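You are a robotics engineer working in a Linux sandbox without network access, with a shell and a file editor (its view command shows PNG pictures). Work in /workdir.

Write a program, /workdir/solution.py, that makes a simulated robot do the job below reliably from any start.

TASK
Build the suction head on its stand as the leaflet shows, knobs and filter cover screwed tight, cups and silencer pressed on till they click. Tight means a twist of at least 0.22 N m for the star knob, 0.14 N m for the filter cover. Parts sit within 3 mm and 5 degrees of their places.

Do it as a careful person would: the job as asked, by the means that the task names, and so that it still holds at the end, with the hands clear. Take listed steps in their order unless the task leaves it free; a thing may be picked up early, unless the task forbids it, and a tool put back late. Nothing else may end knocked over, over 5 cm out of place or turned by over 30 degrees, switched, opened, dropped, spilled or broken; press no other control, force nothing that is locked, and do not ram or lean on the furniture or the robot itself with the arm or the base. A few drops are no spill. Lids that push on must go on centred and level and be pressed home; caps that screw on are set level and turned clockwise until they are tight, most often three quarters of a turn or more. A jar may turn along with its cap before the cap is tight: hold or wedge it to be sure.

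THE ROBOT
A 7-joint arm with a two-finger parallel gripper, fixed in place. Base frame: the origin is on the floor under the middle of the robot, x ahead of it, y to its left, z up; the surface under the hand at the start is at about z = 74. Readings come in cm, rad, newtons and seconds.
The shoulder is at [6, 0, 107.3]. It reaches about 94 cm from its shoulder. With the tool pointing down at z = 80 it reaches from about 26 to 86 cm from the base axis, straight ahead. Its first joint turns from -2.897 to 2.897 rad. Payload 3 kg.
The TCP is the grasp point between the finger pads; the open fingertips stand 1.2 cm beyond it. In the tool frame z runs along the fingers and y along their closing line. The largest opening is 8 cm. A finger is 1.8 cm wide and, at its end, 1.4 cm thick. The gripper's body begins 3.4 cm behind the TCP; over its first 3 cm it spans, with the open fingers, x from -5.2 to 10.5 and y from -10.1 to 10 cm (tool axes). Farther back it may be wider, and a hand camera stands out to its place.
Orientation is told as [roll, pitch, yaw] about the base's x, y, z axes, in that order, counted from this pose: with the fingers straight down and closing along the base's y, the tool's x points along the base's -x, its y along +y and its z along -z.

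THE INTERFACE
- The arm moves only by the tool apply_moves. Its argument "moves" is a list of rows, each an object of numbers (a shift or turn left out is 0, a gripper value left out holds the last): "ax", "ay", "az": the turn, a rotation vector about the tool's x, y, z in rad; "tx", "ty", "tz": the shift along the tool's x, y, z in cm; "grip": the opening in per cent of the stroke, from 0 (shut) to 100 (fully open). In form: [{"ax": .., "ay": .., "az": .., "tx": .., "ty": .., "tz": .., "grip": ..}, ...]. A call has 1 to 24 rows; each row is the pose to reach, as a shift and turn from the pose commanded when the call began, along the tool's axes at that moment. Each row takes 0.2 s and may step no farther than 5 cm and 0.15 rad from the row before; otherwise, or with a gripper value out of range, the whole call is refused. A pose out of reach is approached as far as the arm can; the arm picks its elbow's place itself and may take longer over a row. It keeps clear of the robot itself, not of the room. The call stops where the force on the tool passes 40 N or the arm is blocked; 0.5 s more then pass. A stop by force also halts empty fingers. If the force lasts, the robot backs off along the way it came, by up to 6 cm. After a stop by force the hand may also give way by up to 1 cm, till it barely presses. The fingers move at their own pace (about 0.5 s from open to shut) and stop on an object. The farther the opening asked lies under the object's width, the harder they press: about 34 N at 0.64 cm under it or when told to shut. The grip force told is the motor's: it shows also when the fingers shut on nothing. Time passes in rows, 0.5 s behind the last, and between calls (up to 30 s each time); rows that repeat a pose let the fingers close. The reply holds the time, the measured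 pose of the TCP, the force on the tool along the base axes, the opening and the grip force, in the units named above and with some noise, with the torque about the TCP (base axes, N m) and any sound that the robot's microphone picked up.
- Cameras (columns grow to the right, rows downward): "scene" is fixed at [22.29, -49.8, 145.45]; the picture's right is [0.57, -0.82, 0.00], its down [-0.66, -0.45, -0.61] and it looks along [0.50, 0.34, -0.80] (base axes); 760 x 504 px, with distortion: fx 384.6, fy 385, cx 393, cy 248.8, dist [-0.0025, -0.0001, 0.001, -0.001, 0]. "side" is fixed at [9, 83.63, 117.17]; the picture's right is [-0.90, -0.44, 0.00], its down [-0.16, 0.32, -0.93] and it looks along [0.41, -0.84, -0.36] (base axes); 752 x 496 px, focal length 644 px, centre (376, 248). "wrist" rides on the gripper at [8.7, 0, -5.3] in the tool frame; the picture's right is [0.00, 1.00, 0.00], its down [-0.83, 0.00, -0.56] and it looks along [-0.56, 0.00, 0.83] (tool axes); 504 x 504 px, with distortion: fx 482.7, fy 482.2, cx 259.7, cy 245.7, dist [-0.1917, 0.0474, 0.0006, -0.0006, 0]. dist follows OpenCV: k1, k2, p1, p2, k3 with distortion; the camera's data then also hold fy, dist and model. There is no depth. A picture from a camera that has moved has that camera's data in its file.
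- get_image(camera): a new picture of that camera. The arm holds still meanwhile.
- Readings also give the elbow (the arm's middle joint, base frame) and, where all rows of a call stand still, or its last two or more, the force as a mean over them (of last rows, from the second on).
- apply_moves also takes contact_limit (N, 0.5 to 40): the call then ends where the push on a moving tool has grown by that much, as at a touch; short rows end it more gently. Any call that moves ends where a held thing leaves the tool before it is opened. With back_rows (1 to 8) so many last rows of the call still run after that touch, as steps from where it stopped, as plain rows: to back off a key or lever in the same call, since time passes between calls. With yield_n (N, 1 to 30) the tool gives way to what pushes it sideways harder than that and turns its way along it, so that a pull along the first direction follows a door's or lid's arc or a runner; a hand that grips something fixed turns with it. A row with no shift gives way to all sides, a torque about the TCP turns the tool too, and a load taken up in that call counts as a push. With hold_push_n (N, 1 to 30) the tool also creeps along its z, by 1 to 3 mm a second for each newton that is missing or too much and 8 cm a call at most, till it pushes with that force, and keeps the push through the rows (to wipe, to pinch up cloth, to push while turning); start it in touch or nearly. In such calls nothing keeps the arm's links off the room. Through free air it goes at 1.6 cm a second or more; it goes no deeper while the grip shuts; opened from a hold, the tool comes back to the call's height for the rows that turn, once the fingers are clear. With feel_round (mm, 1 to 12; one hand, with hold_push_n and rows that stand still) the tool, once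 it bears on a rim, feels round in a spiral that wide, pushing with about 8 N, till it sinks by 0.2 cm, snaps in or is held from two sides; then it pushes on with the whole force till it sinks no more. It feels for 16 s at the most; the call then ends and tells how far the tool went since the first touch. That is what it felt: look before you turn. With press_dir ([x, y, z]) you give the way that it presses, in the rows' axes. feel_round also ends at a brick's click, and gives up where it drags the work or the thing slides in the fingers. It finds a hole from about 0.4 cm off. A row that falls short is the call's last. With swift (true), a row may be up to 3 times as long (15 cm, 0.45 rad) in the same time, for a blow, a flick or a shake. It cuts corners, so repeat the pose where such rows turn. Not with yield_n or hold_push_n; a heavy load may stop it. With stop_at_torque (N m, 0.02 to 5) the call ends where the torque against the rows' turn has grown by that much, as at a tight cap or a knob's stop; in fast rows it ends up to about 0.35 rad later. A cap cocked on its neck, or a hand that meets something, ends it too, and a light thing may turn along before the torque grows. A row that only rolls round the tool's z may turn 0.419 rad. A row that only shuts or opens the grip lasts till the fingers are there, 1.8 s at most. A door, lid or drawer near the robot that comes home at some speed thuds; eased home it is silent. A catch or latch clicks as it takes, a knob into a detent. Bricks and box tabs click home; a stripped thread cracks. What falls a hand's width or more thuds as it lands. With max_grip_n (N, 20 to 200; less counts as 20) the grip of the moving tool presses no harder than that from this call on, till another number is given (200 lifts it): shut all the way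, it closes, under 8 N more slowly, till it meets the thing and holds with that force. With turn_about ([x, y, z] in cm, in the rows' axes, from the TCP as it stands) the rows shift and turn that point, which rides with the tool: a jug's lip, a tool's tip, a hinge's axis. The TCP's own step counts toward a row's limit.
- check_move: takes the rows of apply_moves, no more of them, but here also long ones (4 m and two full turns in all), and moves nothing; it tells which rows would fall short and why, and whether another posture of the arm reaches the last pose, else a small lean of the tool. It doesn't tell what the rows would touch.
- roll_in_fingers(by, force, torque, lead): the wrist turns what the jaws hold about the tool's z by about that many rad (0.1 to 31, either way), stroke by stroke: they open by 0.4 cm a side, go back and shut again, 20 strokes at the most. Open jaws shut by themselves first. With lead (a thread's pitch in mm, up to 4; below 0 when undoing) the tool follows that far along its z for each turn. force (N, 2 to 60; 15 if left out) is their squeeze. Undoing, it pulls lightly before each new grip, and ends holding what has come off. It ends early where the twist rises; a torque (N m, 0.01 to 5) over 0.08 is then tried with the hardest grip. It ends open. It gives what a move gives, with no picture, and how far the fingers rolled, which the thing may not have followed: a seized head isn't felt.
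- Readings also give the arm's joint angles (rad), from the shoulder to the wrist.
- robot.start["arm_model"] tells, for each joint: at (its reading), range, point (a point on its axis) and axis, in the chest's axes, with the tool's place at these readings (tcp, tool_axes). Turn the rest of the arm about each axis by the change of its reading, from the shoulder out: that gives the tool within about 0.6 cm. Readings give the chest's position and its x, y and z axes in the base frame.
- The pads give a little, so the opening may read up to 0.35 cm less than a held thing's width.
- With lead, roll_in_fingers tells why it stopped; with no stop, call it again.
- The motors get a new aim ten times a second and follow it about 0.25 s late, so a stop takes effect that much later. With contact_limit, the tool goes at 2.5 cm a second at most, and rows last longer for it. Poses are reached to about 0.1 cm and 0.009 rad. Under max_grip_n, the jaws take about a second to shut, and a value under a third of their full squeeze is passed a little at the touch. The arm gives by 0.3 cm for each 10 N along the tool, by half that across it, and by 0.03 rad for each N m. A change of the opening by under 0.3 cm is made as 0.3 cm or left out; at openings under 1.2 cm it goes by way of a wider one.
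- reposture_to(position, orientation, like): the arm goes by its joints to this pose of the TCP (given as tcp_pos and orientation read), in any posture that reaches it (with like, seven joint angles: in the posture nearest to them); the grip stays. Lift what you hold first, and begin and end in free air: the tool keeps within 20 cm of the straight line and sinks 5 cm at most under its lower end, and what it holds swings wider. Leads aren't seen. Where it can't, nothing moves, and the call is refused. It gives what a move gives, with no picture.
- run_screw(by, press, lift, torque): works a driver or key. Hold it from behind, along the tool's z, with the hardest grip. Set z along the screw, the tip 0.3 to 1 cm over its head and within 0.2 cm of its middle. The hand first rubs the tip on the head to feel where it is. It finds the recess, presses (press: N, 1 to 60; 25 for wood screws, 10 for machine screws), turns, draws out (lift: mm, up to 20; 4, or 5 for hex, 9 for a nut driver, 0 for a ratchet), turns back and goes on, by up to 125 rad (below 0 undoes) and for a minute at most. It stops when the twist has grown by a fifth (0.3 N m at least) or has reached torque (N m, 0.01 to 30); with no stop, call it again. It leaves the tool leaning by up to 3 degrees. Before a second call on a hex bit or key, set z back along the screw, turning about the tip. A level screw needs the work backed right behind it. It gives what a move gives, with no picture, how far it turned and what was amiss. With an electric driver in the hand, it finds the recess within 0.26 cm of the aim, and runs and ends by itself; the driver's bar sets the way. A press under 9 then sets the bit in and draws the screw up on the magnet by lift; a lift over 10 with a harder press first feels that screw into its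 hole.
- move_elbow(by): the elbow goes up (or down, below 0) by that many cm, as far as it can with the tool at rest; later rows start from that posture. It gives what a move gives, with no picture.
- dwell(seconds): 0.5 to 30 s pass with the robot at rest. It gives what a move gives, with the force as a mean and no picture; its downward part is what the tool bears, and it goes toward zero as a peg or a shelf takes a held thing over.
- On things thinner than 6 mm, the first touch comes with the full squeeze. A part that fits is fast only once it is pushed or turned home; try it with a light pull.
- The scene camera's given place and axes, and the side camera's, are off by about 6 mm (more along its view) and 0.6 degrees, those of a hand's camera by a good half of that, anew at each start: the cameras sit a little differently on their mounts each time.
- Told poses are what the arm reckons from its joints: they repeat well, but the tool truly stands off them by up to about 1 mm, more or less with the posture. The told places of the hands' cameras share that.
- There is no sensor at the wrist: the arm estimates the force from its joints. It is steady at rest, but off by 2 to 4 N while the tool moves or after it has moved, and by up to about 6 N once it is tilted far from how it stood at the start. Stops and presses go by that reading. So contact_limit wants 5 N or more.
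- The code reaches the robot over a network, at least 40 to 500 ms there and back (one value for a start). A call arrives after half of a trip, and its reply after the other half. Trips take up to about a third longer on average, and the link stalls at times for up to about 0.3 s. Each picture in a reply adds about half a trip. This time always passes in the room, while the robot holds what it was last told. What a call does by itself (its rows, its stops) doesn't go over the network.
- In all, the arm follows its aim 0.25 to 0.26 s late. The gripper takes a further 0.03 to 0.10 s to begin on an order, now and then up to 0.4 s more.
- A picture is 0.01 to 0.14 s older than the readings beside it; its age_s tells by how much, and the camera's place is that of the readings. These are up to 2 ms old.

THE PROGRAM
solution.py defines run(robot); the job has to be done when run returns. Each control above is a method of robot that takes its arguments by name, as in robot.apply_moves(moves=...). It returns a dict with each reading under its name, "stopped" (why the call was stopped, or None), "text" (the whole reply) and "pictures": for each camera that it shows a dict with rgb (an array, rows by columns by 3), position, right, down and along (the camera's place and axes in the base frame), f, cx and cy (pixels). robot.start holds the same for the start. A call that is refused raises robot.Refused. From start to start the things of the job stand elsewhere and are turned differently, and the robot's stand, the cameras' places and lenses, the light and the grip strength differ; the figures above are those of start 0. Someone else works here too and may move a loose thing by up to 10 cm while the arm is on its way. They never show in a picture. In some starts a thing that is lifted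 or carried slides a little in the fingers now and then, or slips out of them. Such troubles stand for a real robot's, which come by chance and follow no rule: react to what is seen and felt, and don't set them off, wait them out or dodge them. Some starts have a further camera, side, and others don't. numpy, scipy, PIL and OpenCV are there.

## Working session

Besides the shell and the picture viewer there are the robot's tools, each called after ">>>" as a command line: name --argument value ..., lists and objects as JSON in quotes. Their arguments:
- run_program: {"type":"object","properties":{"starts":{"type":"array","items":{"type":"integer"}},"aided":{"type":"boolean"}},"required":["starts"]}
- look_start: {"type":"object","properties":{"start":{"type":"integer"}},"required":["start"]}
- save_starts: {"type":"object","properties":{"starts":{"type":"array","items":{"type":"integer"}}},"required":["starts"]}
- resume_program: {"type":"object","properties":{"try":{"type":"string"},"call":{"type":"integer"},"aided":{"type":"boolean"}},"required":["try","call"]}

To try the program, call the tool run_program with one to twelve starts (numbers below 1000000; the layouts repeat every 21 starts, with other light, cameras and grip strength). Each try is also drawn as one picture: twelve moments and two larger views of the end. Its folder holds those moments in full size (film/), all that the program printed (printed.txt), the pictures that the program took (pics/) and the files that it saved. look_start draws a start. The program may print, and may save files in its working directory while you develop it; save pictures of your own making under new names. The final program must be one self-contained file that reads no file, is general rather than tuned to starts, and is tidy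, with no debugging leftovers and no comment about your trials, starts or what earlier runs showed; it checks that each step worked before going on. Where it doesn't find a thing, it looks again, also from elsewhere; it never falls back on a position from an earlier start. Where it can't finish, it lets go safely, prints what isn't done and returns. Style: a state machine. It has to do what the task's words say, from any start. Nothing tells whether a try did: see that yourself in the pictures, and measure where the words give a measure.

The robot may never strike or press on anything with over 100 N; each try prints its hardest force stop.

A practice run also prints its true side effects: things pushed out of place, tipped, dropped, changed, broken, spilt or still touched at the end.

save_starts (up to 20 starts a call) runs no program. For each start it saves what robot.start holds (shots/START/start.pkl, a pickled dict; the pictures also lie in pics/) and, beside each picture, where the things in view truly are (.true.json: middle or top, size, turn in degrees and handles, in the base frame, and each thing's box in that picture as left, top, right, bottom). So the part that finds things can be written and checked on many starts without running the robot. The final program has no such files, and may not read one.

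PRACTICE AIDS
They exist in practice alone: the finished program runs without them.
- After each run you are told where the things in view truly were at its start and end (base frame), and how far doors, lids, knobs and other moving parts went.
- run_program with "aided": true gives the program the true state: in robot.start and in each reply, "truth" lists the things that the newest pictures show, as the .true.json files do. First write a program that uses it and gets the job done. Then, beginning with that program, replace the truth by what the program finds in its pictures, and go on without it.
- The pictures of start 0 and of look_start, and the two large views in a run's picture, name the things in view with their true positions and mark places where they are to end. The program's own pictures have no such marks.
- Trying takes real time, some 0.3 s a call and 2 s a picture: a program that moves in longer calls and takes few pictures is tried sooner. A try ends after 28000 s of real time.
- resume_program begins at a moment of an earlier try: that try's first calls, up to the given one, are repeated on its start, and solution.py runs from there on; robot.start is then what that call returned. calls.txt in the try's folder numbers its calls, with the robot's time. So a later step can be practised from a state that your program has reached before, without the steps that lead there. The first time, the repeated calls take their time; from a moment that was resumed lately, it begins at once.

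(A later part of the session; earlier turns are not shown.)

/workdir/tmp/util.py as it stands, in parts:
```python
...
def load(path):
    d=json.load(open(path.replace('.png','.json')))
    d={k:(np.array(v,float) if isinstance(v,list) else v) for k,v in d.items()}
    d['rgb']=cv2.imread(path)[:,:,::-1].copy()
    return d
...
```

View /workdir/tmp/a.png

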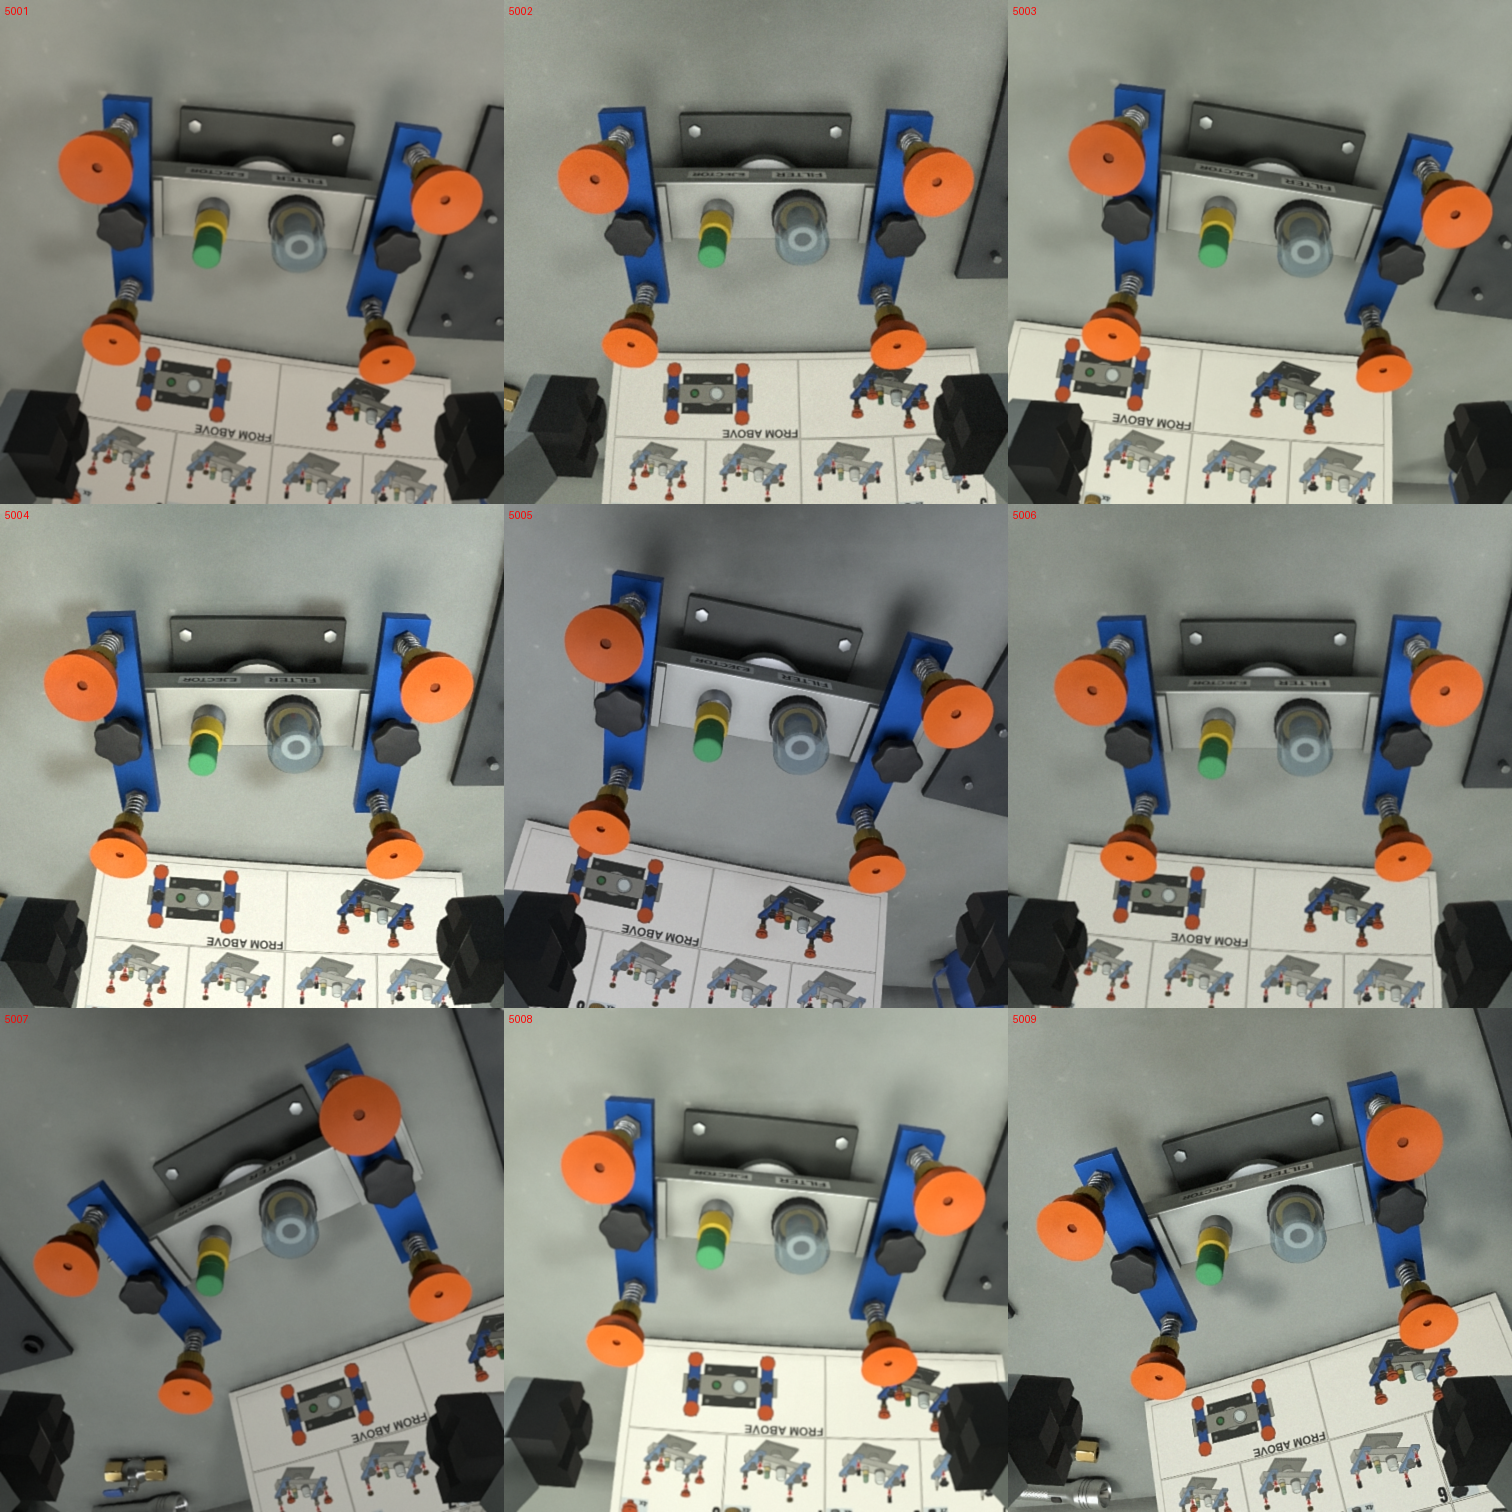

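View /workdir/runs/035_start5004/film.png

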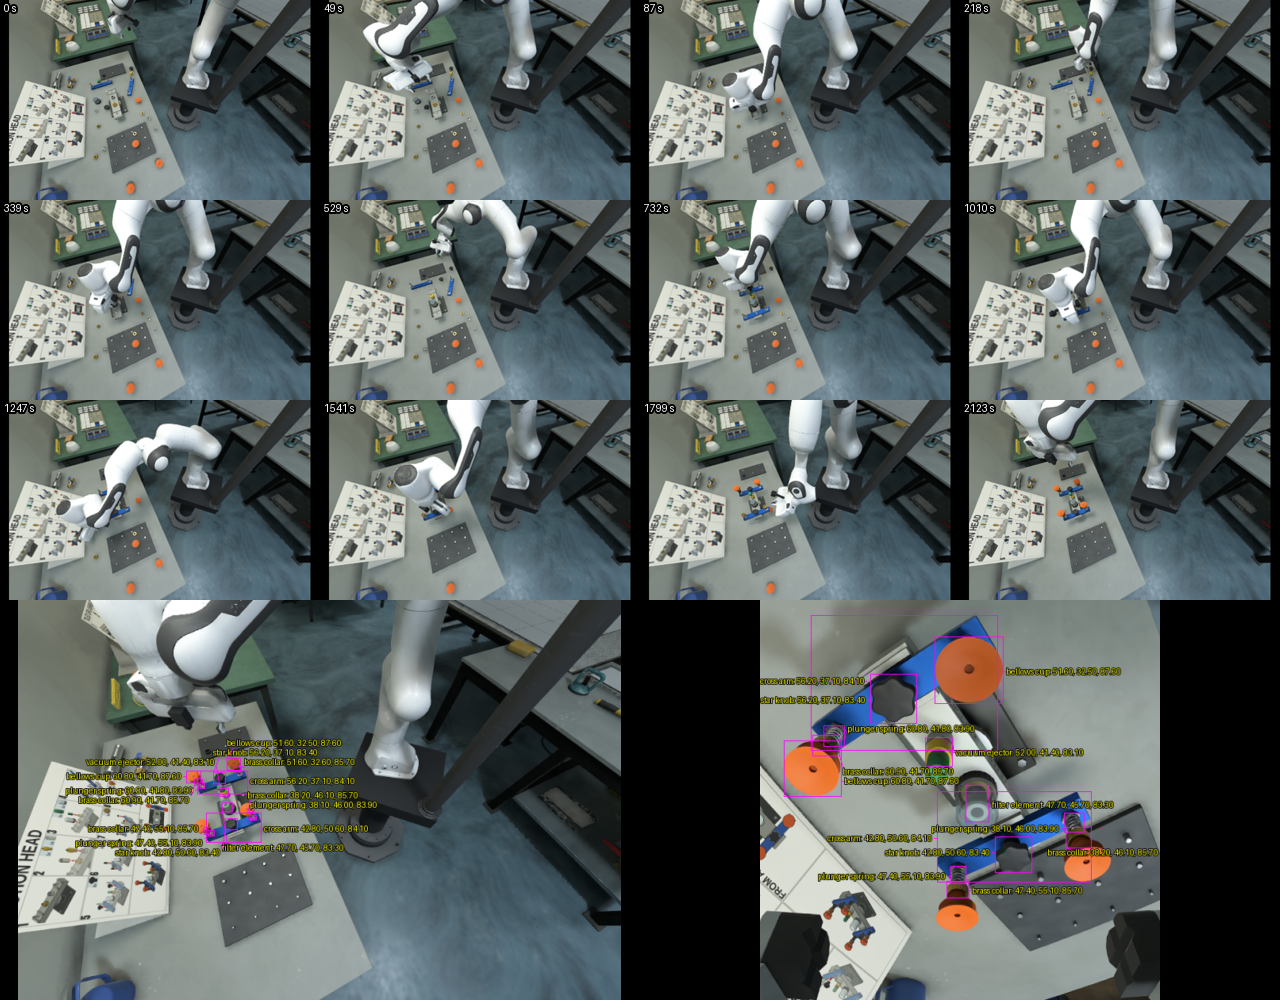

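```bash
cd /workdir; python3 - <<'E'
import glob,json,numpy as np
from PIL import Image,ImageDraw
d='runs/035_start5004'
fs=sorted(glob.glob(d+'/pics/*_wrist.png'),key=lambda f:int(f.split('/')[-1].split('_')[0]))
sel=[]
for f in fs:
    j=json.load(open(f[:-3]+'json')); n=int(f.split('/')[-1].split('_')[0])
    p=np.array(j['position'])
    if n>860 and p[2]<96: sel.append((n,f,p))
print([(n,p.round(0).tolist()) for n,f,p in sel])
sel=sel[-24:]
im=Image.new('RGB',(252*6,252*4))
for i,(n,f,p) in enumerate(sel):
    q=Image.open(f).convert('RGB').resize((252,252)); ImageDraw.Draw(q).text((5,5),str(n),fill=(255,0,0)); im.paste(q,(252*(i%6),252*(i//6)))
im.save('tmp/a.png')
E
```

```text
[(898, [25.0, 42.0, 92.0]), (900, [41.0, 34.0, 95.0]), (902, [38.0, 41.0, 92.0]), (956, [25.0, 42.0, 92.0]), (958, [41.0, 34.0, 95.0]), (960, [38.0, 42.0, 92.0]), (1014, [25.0, 42.0, 92.0]), (1016, [41.0, 34.0, 95.0]), (1018, [33.0, 41.0, 94.0]), (1072, [25.0, 42.0, 92.0]), (1074, [41.0, 34.0, 95.0]), (1077, [37.0, 41.0, 92.0]), (1091, [66.0, 24.0, 91.0]), (1094, [21.0, 72.0, 88.0]), (1119, [57.0, 14.0, 83.0]), (1134, [60.0, 19.0, 91.0]), (1136, [60.0, 30.0, 90.0]), (1149, [64.0, 20.0, 91.0]), (1151, [57.0, 15.0, 89.0])]
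```

View /workdir/tmp/a.png

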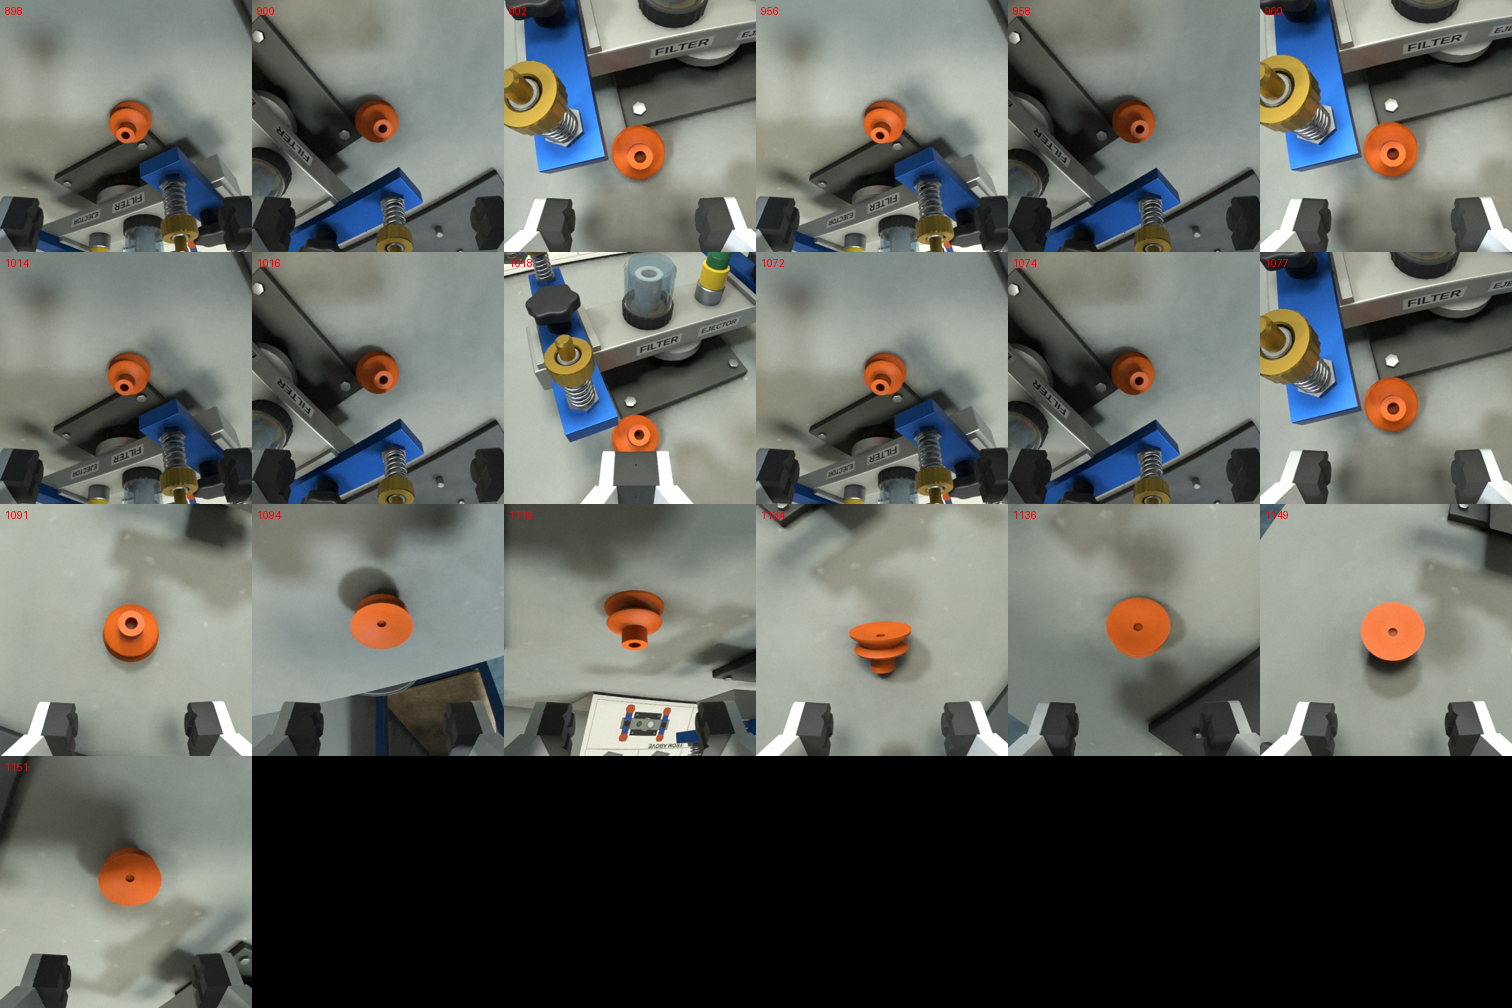

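>>> run_program --starts '[5010,5011,5012,5013,5014,5015,5016,5017,5018]'

```text
start 5010: the program ran to its end; ended at 1396 s after 716 calls; force stops 0; side effects: none; picture: runs/036_start5010/film.png
truly, at the start (base frame, cm): cross arm middle [41.6, 23.1, 77.1], turned -3.0 degrees; plunger spring middle [47.1, 22.0, 75.3], turned -39.0 degrees; brass collar middle [71.1, 32.6, 74.5], turned 20.0 degrees; plunger spring middle [53.0, 18.1, 75.3], turned -82.0 degrees; brass collar middle [47.4, 52.1, 75.5], turned -169.0 degrees; cross arm middle [47.8, 6.6, 77.1], turned -47.0 degrees; plunger spring middle [64.9, 26.2, 75.3], turned -136.0 degrees; brass collar middle [41.2, 51.3, 74.5], turned -170.0 degrees; plunger spring middle [47.9, 28.7, 75.3], turned -174.0 degrees; brass collar middle [51.9, 34.4, 74.5], turned 105.0 degrees; filter element middle [59.1, -31.1, 75.5], turned 174.0 degrees; vacuum ejector middle [46.2, -3.7, 76.1], turned -9.0 degrees; star knob middle [78.8, -27.4, 75.2], turned 17.0 degrees; bellows cup middle [76.6, 33.3, 75.3], turned 13.0 degrees; bellows cup middle [56.4, 58.0, 76.3], turned -47.0 degrees; star knob middle [74.2, -17.4, 75.2], turned -90.0 degrees
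truly, at the end (base frame, cm): cross arm middle [60.9, 25.5, 84.1], turned -90.0 degrees; plunger spring middle [67.5, 6.4, 83.9], turned -84.0 degrees; brass collar middle [54.5, 6.5, 85.7], turned -175.0 degrees; plunger spring middle [54.4, 25.5, 83.9], turned -97.0 degrees; brass collar middle [67.5, 25.5, 85.7], turned 162.0 degrees; cross arm middle [61.0, 6.5, 84.1], turned -90.0 degrees; plunger spring middle [67.4, 25.5, 83.9], turned 134.0 degrees; brass collar middle [54.5, 25.5, 85.7], turned 160.0 degrees; plunger spring middle [54.6, 6.5, 83.9], turned 171.0 degrees; brass collar middle [67.5, 6.5, 85.7], turned 151.0 degrees; filter element middle [61.0, 18.5, 83.3], turned -111.0 degrees; vacuum ejector middle [61.0, 12.5, 83.1], turned 21.0 degrees; star knob middle [61.0, 25.5, 83.4], turned 19.0 degrees; bellows cup middle [54.5, 6.5, 87.6], turned 28.0 degrees; bellows cup middle [67.4, 25.5, 87.6], turned -92.0 degrees; star knob middle [61.0, 6.5, 83.4], turned -81.0 degrees
The suction head is built.

start 5011: the program ran to its end; ended at 1775 s after 891 calls; force stops 0; side effects: none; picture: runs/036_start5011/film.png
truly, at the start (base frame, cm): cross arm middle [59.2, -40.1, 77.1], turned -131.0 degrees; plunger spring middle [36.4, 22.2, 75.3], turned -51.0 degrees; brass collar middle [26.8, 20.5, 74.5], turned 159.0 degrees; plunger spring middle [26.8, 38.0, 75.3], turned 121.0 degrees; brass collar middle [60.3, 26.2, 74.5], turned 149.0 degrees; cross arm middle [43.3, -4.4, 77.1], turned -111.0 degrees; plunger spring middle [50.1, 23.4, 75.3], turned -99.0 degrees; brass collar middle [34.4, 32.3, 75.5], turned 46.0 degrees; plunger spring middle [64.7, 49.3, 75.3], turned -51.0 degrees; brass collar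 middle [58.7, 6.2, 74.5], turned 65.0 degrees; filter element middle [47.3, -12.7, 75.5], turned -38.0 degrees; vacuum ejector middle [38.1, -31.2, 77.1], turned 102.0 degrees; star knob middle [28.3, -34.7, 75.2], turned 70.0 degrees; bellows cup middle [44.1, 57.8, 75.3], turned 38.0 degrees; bellows cup middle [32.3, 7.9, 75.3], turned 157.0 degrees; star knob middle [53.7, -15.9, 75.2], turned -104.0 degrees
truly, at the end (base frame, cm): cross arm middle [46.0, 20.5, 84.1], turned -90.0 degrees; plunger spring middle [52.5, 1.4, 83.9], turned -68.0 degrees; brass collar middle [39.5, 20.4, 85.7], turned 147.0 degrees; plunger spring middle [39.6, 1.6, 83.9], turned 81.0 degrees; brass collar middle [52.6, 1.5, 85.7], turned 148.0 degrees; cross arm middle [46.0, 1.5, 84.1], turned -90.0 degrees; plunger spring middle [52.5, 20.5, 83.9], turned -53.0 degrees; brass collar middle [52.4, 20.5, 85.7], turned 16.0 degrees; plunger spring middle [39.5, 20.4, 83.9], turned -66.0 degrees; brass collar middle [39.5, 1.6, 85.7], turned 72.0 degrees; filter element middle [46.0, 13.5, 83.3], turned -51.0 degrees; vacuum ejector middle [46.0, 7.5, 83.1], turned 147.0 degrees; star knob middle [46.0, 20.5, 83.4], turned 128.0 degrees; bellows cup middle [39.5, 20.5, 87.6], turned 8.0 degrees; bellows cup middle [52.5, 20.5, 87.6], turned -168.0 degrees; star knob middle [46.0, 1.5, 83.4], turned -36.0 degrees
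Setback in grasp: the fingers did not get the cup right
Setback in grasp: the fingers did not get the cup right
The suction head is built.

start 5012: the program ran to its end; ended at 2034 s after 1027 calls; force stops 1, the hardest at 40 N; side effects: none; picture: runs/036_start5012/film.png
truly, at the start (base frame, cm): cross arm middle [57.4, 13.5, 77.1], turned -169.0 degrees; plunger spring middle [29.5, 43.8, 74.7], turned -91.0 degrees; brass collar middle [46.0, 61.1, 75.1], turned 87.0 degrees; plunger spring middle [28.3, 17.4, 75.3], turned 112.0 degrees; brass collar middle [45.6, 36.7, 74.5], turned 172.0 degrees; cross arm middle [44.3, 1.5, 77.1], turned 158.0 degrees; plunger spring middle [61.9, 53.0, 75.3], turned 175.0 degrees; brass collar middle [60.2, 28.9, 74.5], turned 125.0 degrees; plunger spring middle [40.6, 70.3, 75.3], turned 124.0 degrees; brass collar middle [35.8, 61.1, 75.1], turned -55.0 degrees; filter element middle [31.2, 9.8, 75.5], turned -102.0 degrees; vacuum ejector middle [36.7, 18.2, 75.1], turned -92.0 degrees; star knob middle [68.3, -6.3, 75.2], turned 140.0 degrees; bellows cup middle [29.0, 65.2, 75.3], turned 83.0 degrees; bellows cup middle [28.5, 48.7, 75.3], turned 173.0 degrees; star knob middle [57.9, -7.7, 75.2], turned 169.0 degrees
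truly, at the end (base frame, cm): cross arm middle [46.0, 11.5, 84.1], turned -89.0 degrees; plunger spring middle [52.5, 30.6, 83.9], turned -174.0 degrees; brass collar middle [39.5, 30.5, 85.7], turned 117.0 degrees; plunger spring middle [39.5, 30.5, 83.9], turned -71.0 degrees; brass collar middle [52.6, 11.6, 85.7], turned 125.0 degrees; cross arm middle [46.0, 30.5, 84.1], turned -89.0 degrees; plunger spring middle [39.6, 11.4, 83.9], turned -172.0 degrees; brass collar middle [39.5, 11.5, 85.7], turned 111.0 degrees; plunger spring middle [52.6, 11.6, 83.9], turned 83.0 degrees; brass collar middle [52.5, 30.6, 85.7], turned -64.0 degrees; filter element middle [46.0, 23.6, 83.3], turned -87.0 degrees; vacuum ejector middle [46.0, 17.5, 83.1], turned -103.0 degrees; star knob middle [46.0, 11.5, 83.4], turned -160.0 degrees; bellows cup middle [52.5, 30.6, 87.6], turned 38.0 degrees; bellows cup middle [52.5, 11.6, 87.6], turned -171.0 degrees; star knob middle [46.0, 30.5, 83.4], turned 174.0 degrees
Setback in park: the silencer has slipped out
Setback in grasp: the fingers did not get the spring right
The suction head is built.

start 5013: the program ran to its end; ended at 1558 s after 763 calls; force stops 0; side effects: none; picture: runs/036_start5013/film.png
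truly, at the start (base frame, cm): cross arm middle [44.5, 25.0, 77.1], turned -141.0 degrees; plunger spring middle [31.2, 34.3, 75.3], turned -145.0 degrees; brass collar middle [23.8, 49.9, 75.5], turned 128.0 degrees; plunger spring middle [13.5, 70.0, 75.3], turned 54.0 degrees; brass collar middle [7.7, 52.1, 74.5], turned -112.0 degrees; cross arm middle [87.1, 20.4, 77.1], turned -148.0 degrees; plunger spring middle [31.7, 63.5, 76.3], turned 46.0 degrees; brass collar middle [35.3, 25.9, 74.5], turned 162.0 degrees; plunger spring middle [15.7, 73.4, 75.3], turned 133.0 degrees; brass collar middle [27.9, 41.3, 74.5], turned -138.0 degrees; filter element middle [56.2, 28.6, 75.5], turned -22.0 degrees; vacuum ejector middle [57.2, 1.6, 76.1], turned 88.0 degrees; star knob middle [87.9, 8.5, 75.2], turned -122.0 degrees; bellows cup middle [39.6, 72.6, 75.3], turned 10.0 degrees; bellows cup middle [33.5, 48.7, 75.3], turned 170.0 degrees; star knob middle [55.7, 18.0, 75.2], turned -164.0 degrees
truly, at the end (base frame, cm): cross arm middle [52.7, 33.6, 84.1], turned -45.0 degrees; plunger spring middle [48.1, 29.0, 83.9], turned -161.0 degrees; brass collar middle [34.7, 42.4, 85.7], turned 129.0 degrees; plunger spring middle [34.6, 42.4, 83.9], turned 35.0 degrees; brass collar middle [43.8, 51.6, 85.7], turned -149.0 degrees; cross arm middle [39.3, 47.0, 84.1], turned 135.0 degrees; plunger spring middle [57.3, 38.2, 83.9], turned -41.0 degrees; brass collar middle [57.3, 38.2, 85.7], turned 138.0 degrees; plunger spring middle [43.8, 51.7, 83.9], turned 104.0 degrees; brass collar middle [48.2, 29.0, 85.7], turned -125.0 degrees; filter element middle [44.2, 42.0, 83.3], turned 53.0 degrees; vacuum ejector middle [48.5, 37.8, 83.1], turned 118.0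 degrees; star knob middle [39.2, 47.0, 83.4], turned -113.0 degrees; bellows cup middle [57.3, 38.2, 87.6], turned -4.0 degrees; bellows cup middle [43.8, 51.6, 87.6], turned 35.0 degrees; star knob middle [52.7, 33.6, 83.4], turned 160.0 degrees
The suction head is built.

start 5014: the program ran to its end; ended at 1660 s after 834 calls; force stops 1, the hardest at 40 N; side effects: none; picture: runs/036_start5014/film.png
truly, at the start (base frame, cm): cross arm middle [60.3, 20.7, 77.1], turned -36.0 degrees; plunger spring middle [45.1, 33.9, 76.3], turned 65.0 degrees; brass collar middle [5.1, 53.5, 74.5], turned 91.0 degrees; plunger spring middle [16.4, 54.7, 76.3], turned 120.0 degrees; brass collar middle [38.2, 32.1, 74.5], turned 77.0 degrees; cross arm middle [65.6, 17.8, 77.1], turned -45.0 degrees; plunger spring middle [17.0, 65.0, 75.3], turned 29.0 degrees; brass collar middle [18.5, 41.1, 74.5], turned 28.0 degrees; plunger spring middle [26.0, 73.0, 75.3], turned 105.0 degrees; brass collar middle [21.2, 48.0, 75.5], turned 8.0 degrees; filter element middle [66.1, -4.1, 75.5], turned -177.0 degrees; vacuum ejector middle [76.9, -9.1, 76.1], turned 100.0 degrees; star knob middle [78.1, 8.1, 76.2], turned -87.0 degrees; bellows cup middle [39.8, 36.8, 75.4], turned 62.0 degrees; bellows cup middle [11.1, 48.7, 75.3], turned -145.0 degrees; star knob middle [91.2, 8.9, 75.2], turned -26.0 degrees
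truly, at the end (base frame, cm): cross arm middle [56.2, 30.0, 84.1], turned -45.0 degrees; plunger spring middle [51.5, 25.4, 83.9], turned 110.0 degrees; brass collar middle [47.5, 48.1, 85.7], turned 45.0 degrees; plunger spring middle [60.8, 34.6, 83.9], turned 123.0 degrees; brass collar middle [51.5, 25.4, 85.7], turned 6.0 degrees; cross arm middle [42.8, 43.6, 84.1], turned -46.0 degrees; plunger spring middle [47.5, 48.1, 83.9], turned -29.0 degrees; brass collar middle [60.8, 34.6, 85.7], turned -17.0 degrees; plunger spring middle [38.2, 39.0, 83.9], turned 29.0 degrees; brass collar middle [38.2, 39.0, 85.7], turned -18.0 degrees; filter element middle [47.7, 38.6, 83.3], turned -131.0 degrees; vacuum ejector middle [52.0, 34.3, 83.1], turned 145.0 degrees; star knob middle [56.2, 30.1, 83.4], turned -119.0 degrees; bellows cup middle [47.5, 48.1, 87.6], turned 116.0 degrees; bellows cup middle [38.2, 39.0, 87.6], turned -177.0 degrees; star knob middle [42.8, 43.5, 83.4], turned -22.0 degrees
The suction head is built.

start 5015: the program ran to its end; ended at 1875 s after 792 calls; force stops 0; side effects: none; picture: runs/036_start5015/film.png
truly, at the start (base frame, cm): cross arm middle [27.8, 25.9, 77.1], turned -6.0 degrees; plunger spring middle [59.6, 38.8, 75.3], turned -154.0 degrees; brass collar middle [42.6, 57.3, 75.5], turned -145.0 degrees; brass collar middle [42.0, 41.8, 74.5], turned -73.0 degrees; cross arm middle [40.3, -20.4, 77.1], turned 85.0 degrees; plunger spring middle [37.8, 39.7, 75.3], turned 178.0 degrees; brass collar middle [48.7, 64.6, 75.5], turned 67.0 degrees; plunger spring middle [43.6, 79.7, 75.3], turned 137.0 degrees; brass collar middle [49.1, 55.6, 75.5], turned 148.0 degrees; filter element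 middle [31.3, 9.8, 75.5], turned 109.0 degrees; vacuum ejector middle [36.3, 22.5, 76.1], turned 126.0 degrees; star knob middle [60.3, 22.3, 75.2], turned -78.0 degrees; bellows cup middle [29.7, 44.3, 75.3], turned 0.0 degrees; bellows cup middle [58.2, 44.7, 75.3], turned 19.0 degrees; star knob middle [40.5, 13.6, 75.2], turned -147.0 degrees; bellows cup middle [42.1, 69.1, 76.3], turned 53.0 degrees
truly, at the end (base frame, cm): cross arm middle [46.1, 21.5, 84.1], turned -90.0 degrees; plunger spring middle [52.5, 21.6, 83.9], turned -150.0 degrees; brass collar middle [52.5, 21.5, 85.7], turned 156.0 degrees; plunger spring middle [39.6, 21.5, 83.9], turned 127.0 degrees; brass collar middle [52.4, 40.5, 85.7], turned 134.0 degrees; cross arm middle [46.0, 40.5, 84.1], turned 90.0 degrees; plunger spring middle [39.4, 40.5, 83.9], turned -138.0 degrees; brass collar middle [39.4, 40.6, 85.7], turned 36.0 degrees; plunger spring middle [52.5, 40.5, 83.9], turned -44.0 degrees; brass collar middle [39.6, 21.5, 85.7], turned 135.0 degrees; filter element middle [46.0, 33.6, 83.3], turned 154.0 degrees; vacuum ejector middle [46.0, 27.5, 83.1], turned 96.0 degrees; star knob middle [46.0, 21.5, 83.4], turned -121.0 degrees; bellows cup middle [52.6, 21.5, 87.6], turned 1.0 degrees; bellows cup middle [39.6, 21.4, 87.6], turned 49.0 degrees; star knob middle [46.0, 40.5, 83.4], turned 140.0 degrees
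The suction head is built.

start 5016: the program ran to its end; ended at 2306 s after 885 calls; force stops 0; side effects: none; picture: runs/036_start5016/film.png
truly, at the start (base frame, cm): cross arm middle [76.0, 12.9, 77.1], turned 146.0 degrees; plunger spring middle [24.7, 45.7, 76.3], turned -59.0 degrees; brass collar middle [27.4, 32.6, 74.5], turned -96.0 degrees; plunger spring middle [56.7, 34.6, 74.7], turned 39.0 degrees; brass collar middle [49.0, 15.1, 74.5], turned 48.0 degrees; cross arm middle [79.1, -16.2, 77.1], turned 63.0 degrees; plunger spring middle [59.4, 47.8, 75.3], turned 28.0 degrees; brass collar middle [32.0, 44.5, 75.5], turned 145.0 degrees; plunger spring middle [20.4, 47.3, 75.3], turned -91.0 degrees; brass collar middle [41.3, 68.3, 74.5], turned 4.0 degrees; filter element middle [87.8, 2.9, 76.5], turned -9.0 degrees; vacuum ejector middle [51.8, 9.6, 76.1], turned 136.0 degrees; star knob middle [65.4, 15.2, 75.2], turned 173.0 degrees; bellows cup middle [33.4, 63.2, 75.3], turned -55.0 degrees; bellows cup middle [46.4, 22.6, 75.3], turned -75.0 degrees; star knob middle [91.0, -8.5, 75.2], turned 138.0 degrees
truly, at the end (base frame, cm): cross arm middle [76.0, 12.9, 77.1], turned 146.0 degrees; plunger spring middle [24.7, 45.7, 76.3], turned -59.0 degrees; brass collar middle [27.4, 32.6, 74.5], turned -96.0 degrees; plunger spring middle [19.9, 59.1, 74.7], turned 60.0 degrees; brass collar middle [49.0, 15.1, 74.5], turned 48.0 degrees; cross arm middle [79.1, -16.2, 77.1], turned 63.0 degrees; plunger spring middle [59.4, 47.8, 75.3], turned 28.0 degrees; brass collar middle [32.0, 44.5, 75.5], turned 145.0 degrees; plunger spring middle [20.4, 47.3, 75.3], turned -91.0 degrees; brass collar middle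 [41.3, 68.3, 74.5], turned 4.0 degrees; filter element middle [58.4, 28.0, 83.3], turned 20.0 degrees; vacuum ejector middle [62.6, 23.7, 83.1], turned 151.0 degrees; star knob middle [16.8, 53.6, 75.2], turned -4.0 degrees; bellows cup middle [33.4, 63.2, 75.3], turned -55.0 degrees; bellows cup middle [46.4, 22.6, 75.3], turned -75.0 degrees; star knob middle [91.0, -8.5, 75.2], turned 138.0 degrees
Setback in choose: no filter cover is in sight and within reach
Setback in choose: no filter cover is in sight and within reach
Setback in choose: no filter cover is in sight and within reach
Setback in choose: no filter cover is in sight and within reach
Setback in choose: no filter cover is in sight and within reach
Setback in choose: no filter cover is in sight and within reach
Setback in choose: no filter cover is in sight and within reach
Setback in choose: no filter cover is in sight and within reach
Setback in choose: no filter cover is in sight and within reach
Setback in choose: no filter cover is in sight and within reach
Not done: filter cover, silencer, cross arm, cross arm, star knob, star knob, spring, spring, spring, spring, collar, collar, collar, collar, cup, cup, cup, cup

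start 5017: the program ran to its end; ended at 2696 s after 1154 calls; force stops 0; side effects: none; picture: runs/036_start5017/film.png
truly, at the start (base frame, cm): cross arm middle [72.1, 4.3, 77.1], turned 140.0 degrees; plunger spring middle [11.3, 81.4, 75.3], turned 55.0 degrees; brass collar middle [31.2, 52.2, 74.5], turned 73.0 degrees; plunger spring middle [27.3, 47.1, 75.3], turned -153.0 degrees; brass collar middle [31.4, 63.1, 75.5], turned 28.0 degrees; cross arm middle [54.4, 3.7, 77.1], turned 34.0 degrees; plunger spring middle [48.2, 42.5, 76.3], turned 48.0 degrees; brass collar middle [37.5, 79.8, 74.5], turned -149.0 degrees; plunger spring middle [32.1, 81.4, 75.3], turned -30.0 degrees; brass collar middle [27.9, 77.9, 74.5], turned 96.0 degrees; filter element middle [30.3, 36.3, 75.5], turned -12.0 degrees; vacuum ejector middle [53.7, 15.9, 76.1], turned -153.0 degrees; star knob middle [49.1, 21.0, 75.2], turned -6.0 degrees; bellows cup middle [16.1, 70.9, 76.3], turned -43.0 degrees; bellows cup middle [9.4, 50.1, 75.3], turned -27.0 degrees; star knob middle [73.8, 18.8, 76.2], turned -39.0 degrees
truly, at the end (base frame, cm): cross arm middle [35.6, 50.5, 84.1], turned 135.0 degrees; plunger spring middle [53.7, 41.7, 83.9], turned 27.0 degrees; brass collar middle [40.3, 55.2, 85.7], turned -174.0 degrees; plunger spring middle [44.5, 32.6, 83.9], turned -83.0 degrees; brass collar middle [44.5, 32.6, 85.7], turned 28.0 degrees; cross arm middle [49.1, 37.1, 84.1], turned 135.0 degrees; plunger spring middle [31.1, 46.0, 83.9], turned -144.0 degrees; brass collar middle [31.0, 46.0, 85.7], turned 91.0 degrees; plunger spring middle [40.2, 55.1, 83.9], turned -28.0 degrees; brass collar middle [53.7, 41.7, 85.7],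 turned 44.0 degrees; filter element middle [40.6, 45.6, 83.3], turned 3.0 degrees; vacuum ejector middle [44.9, 41.4, 83.1], turned 162.0 degrees; star knob middle [49.1, 37.1, 83.4], turned -25.0 degrees; bellows cup middle [31.0, 45.9, 87.6], turned 2.0 degrees; bellows cup middle [53.7, 41.7, 87.6], turned -72.0 degrees; star knob middle [35.7, 50.6, 83.4], turned -38.0 degrees
Setback in park: the spring did not stay as it was set down
Setback in approach: the filter element is not where it was
Setback in carry: the spring has slipped out
Setback in carry: the collar has slipped out
Setback in grasp: the collar has slipped out
The suction head is built.

start 5018: the program ran to its end; ended at 2373 s after 1117 calls; force stops 0; side effects: none; picture: runs/036_start5018/film.png
truly, at the start (base frame, cm): cross arm middle [54.5, -19.2, 77.1], turned 85.0 degrees; plunger spring middle [40.6, -6.9, 75.3], turned 63.0 degrees; brass collar middle [35.6, 25.9, 75.0], turned 83.0 degrees; plunger spring middle [47.9, -7.9, 76.3], turned 71.0 degrees; brass collar middle [65.6, 12.6, 74.5], turned 173.0 degrees; cross arm middle [68.3, -34.3, 77.1], turned 156.0 degrees; plunger spring middle [63.5, 13.2, 74.7], turned -178.0 degrees; brass collar middle [56.2, 16.7, 75.5], turned -92.0 degrees; plunger spring middle [66.3, 27.7, 75.3], turned 171.0 degrees; brass collar middle [65.4, -0.8, 74.5], turned 53.0 degrees; filter element middle [48.9, -31.6, 75.5], turned 145.0 degrees; vacuum ejector middle [54.7, -14.2, 75.1], turned 1.0 degrees; star knob middle [33.6, -51.6, 75.2], turned -138.0 degrees; bellows cup middle [45.9, 6.9, 75.3], turned -173.0 degrees; bellows cup middle [39.8, 36.8, 75.5], turned 20.0 degrees; star knob middle [45.1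, -56.5, 75.2], turned 176.0 degrees
truly, at the end (base frame, cm): cross arm middle [51.0, 5.5, 84.1], turned 90.0 degrees; plunger spring middle [57.6, -13.5, 83.9], turned 138.0 degrees; brass collar middle [35.6, 25.9, 75.0], turned 83.0 degrees; plunger spring middle [47.9, -7.9, 76.3], turned 71.0 degrees; brass collar middle [59.9, -24.3, 74.5], turned 139.0 degrees; cross arm middle [51.1, -13.5, 84.1], turned -90.0 degrees; plunger spring middle [44.5, 5.5, 83.9], turned -146.0 degrees; brass collar middle [56.2, 16.7, 75.5], turned -92.0 degrees; plunger spring middle [44.6, -13.5, 83.9], turned 127.0 degrees; brass collar middle [65.4, -0.8, 74.5], turned 53.0 degrees; filter element middle [51.1, -1.5, 83.3], turned -124.0 degrees; vacuum ejector middle [51.0, -7.5, 83.1], turned -108.0 degrees; star knob middle [51.0, -13.5, 83.4], turned -162.0 degrees; bellows cup middle [48.2, 44.0, 75.3], turned -109.0 degrees; bellows cup middle [39.8, 36.8, 75.5], turned 20.0 degrees; star knob middle [51.0, 5.5, 83.4], turned -167.0 degrees
Setback in choose: no spring is in sight and within reach
Setback in choose: no spring is in sight and within reach
Setback in choose: no spring is in sight and within reach
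Setback in choose: no spring is in sight and within reach
Setback in choose: no spring is in sight and within reach
Setback in choose: no spring is in sight and within reach
Setback in choose: no spring is in sight and within reach
Setback in choose: no spring is in sight and within reach
Setback in choose: no spring is in sight and within reach
Setback in choose: no spring is in sight and within reach
Not done: spring, collar, collar, collar, collar, cup, cup, cup, cup
```

```bash
cd /workdir; ls; cat runs/036_start5016/printed.txt | tail -40; echo ------; cat runs/036_start5018/printed.txt | tail -40; wc -l src/*.py solution.py
```

```text
build.py
data
dev
pics
runs
shots
solution.py
src
start0
tmp
Setback in choose: no filter cover is in sight and within reach
Setback in choose: no filter cover is in sight and within reach
Setback in choose: no filter cover is in sight and within reach
Setback in choose: no filter cover is in sight and within reach
Setback in choose: no filter cover is in sight and within reach
Setback in choose: no filter cover is in sight and within reach
Setback in choose: no filter cover is in sight and within reach
Setback in choose: no filter cover is in sight and within reach
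Setback in choose: no filter cover is in sight and within reach
Setback in choose: no filter cover is in sight and within reach
Not done: filter cover, silencer, cross arm, cross arm, star knob, star knob, spring, spring, spring, spring, collar, collar, collar, collar, cup, cup, cup, cup
------
Setback in choose: no spring is in sight and within reach
Setback in choose: no spring is in sight and within reach
Setback in choose: no spring is in sight and within reach
Setback in choose: no spring is in sight and within reach
Setback in choose: no spring is in sight and within reach
Setback in choose: no spring is in sight and within reach
Setback in choose: no spring is in sight and within reach
Setback in choose: no spring is in sight and within reach
Setback in choose: no spring is in sight and within reach
Setback in choose: no spring is in sight and within reach
Not done: spring, collar, collar, collar, collar, cup, cup, cup, cup
   295 src/a_base.py
    63 src/b_kin.py
   223 src/c_models.py
   254 src/d_vision.py
   428 src/d_vision2.py
    97 src/e_arm.py
   521 src/f_plan.py
   521 src/g_job.py
  2416 solution.py
  4818 total
```

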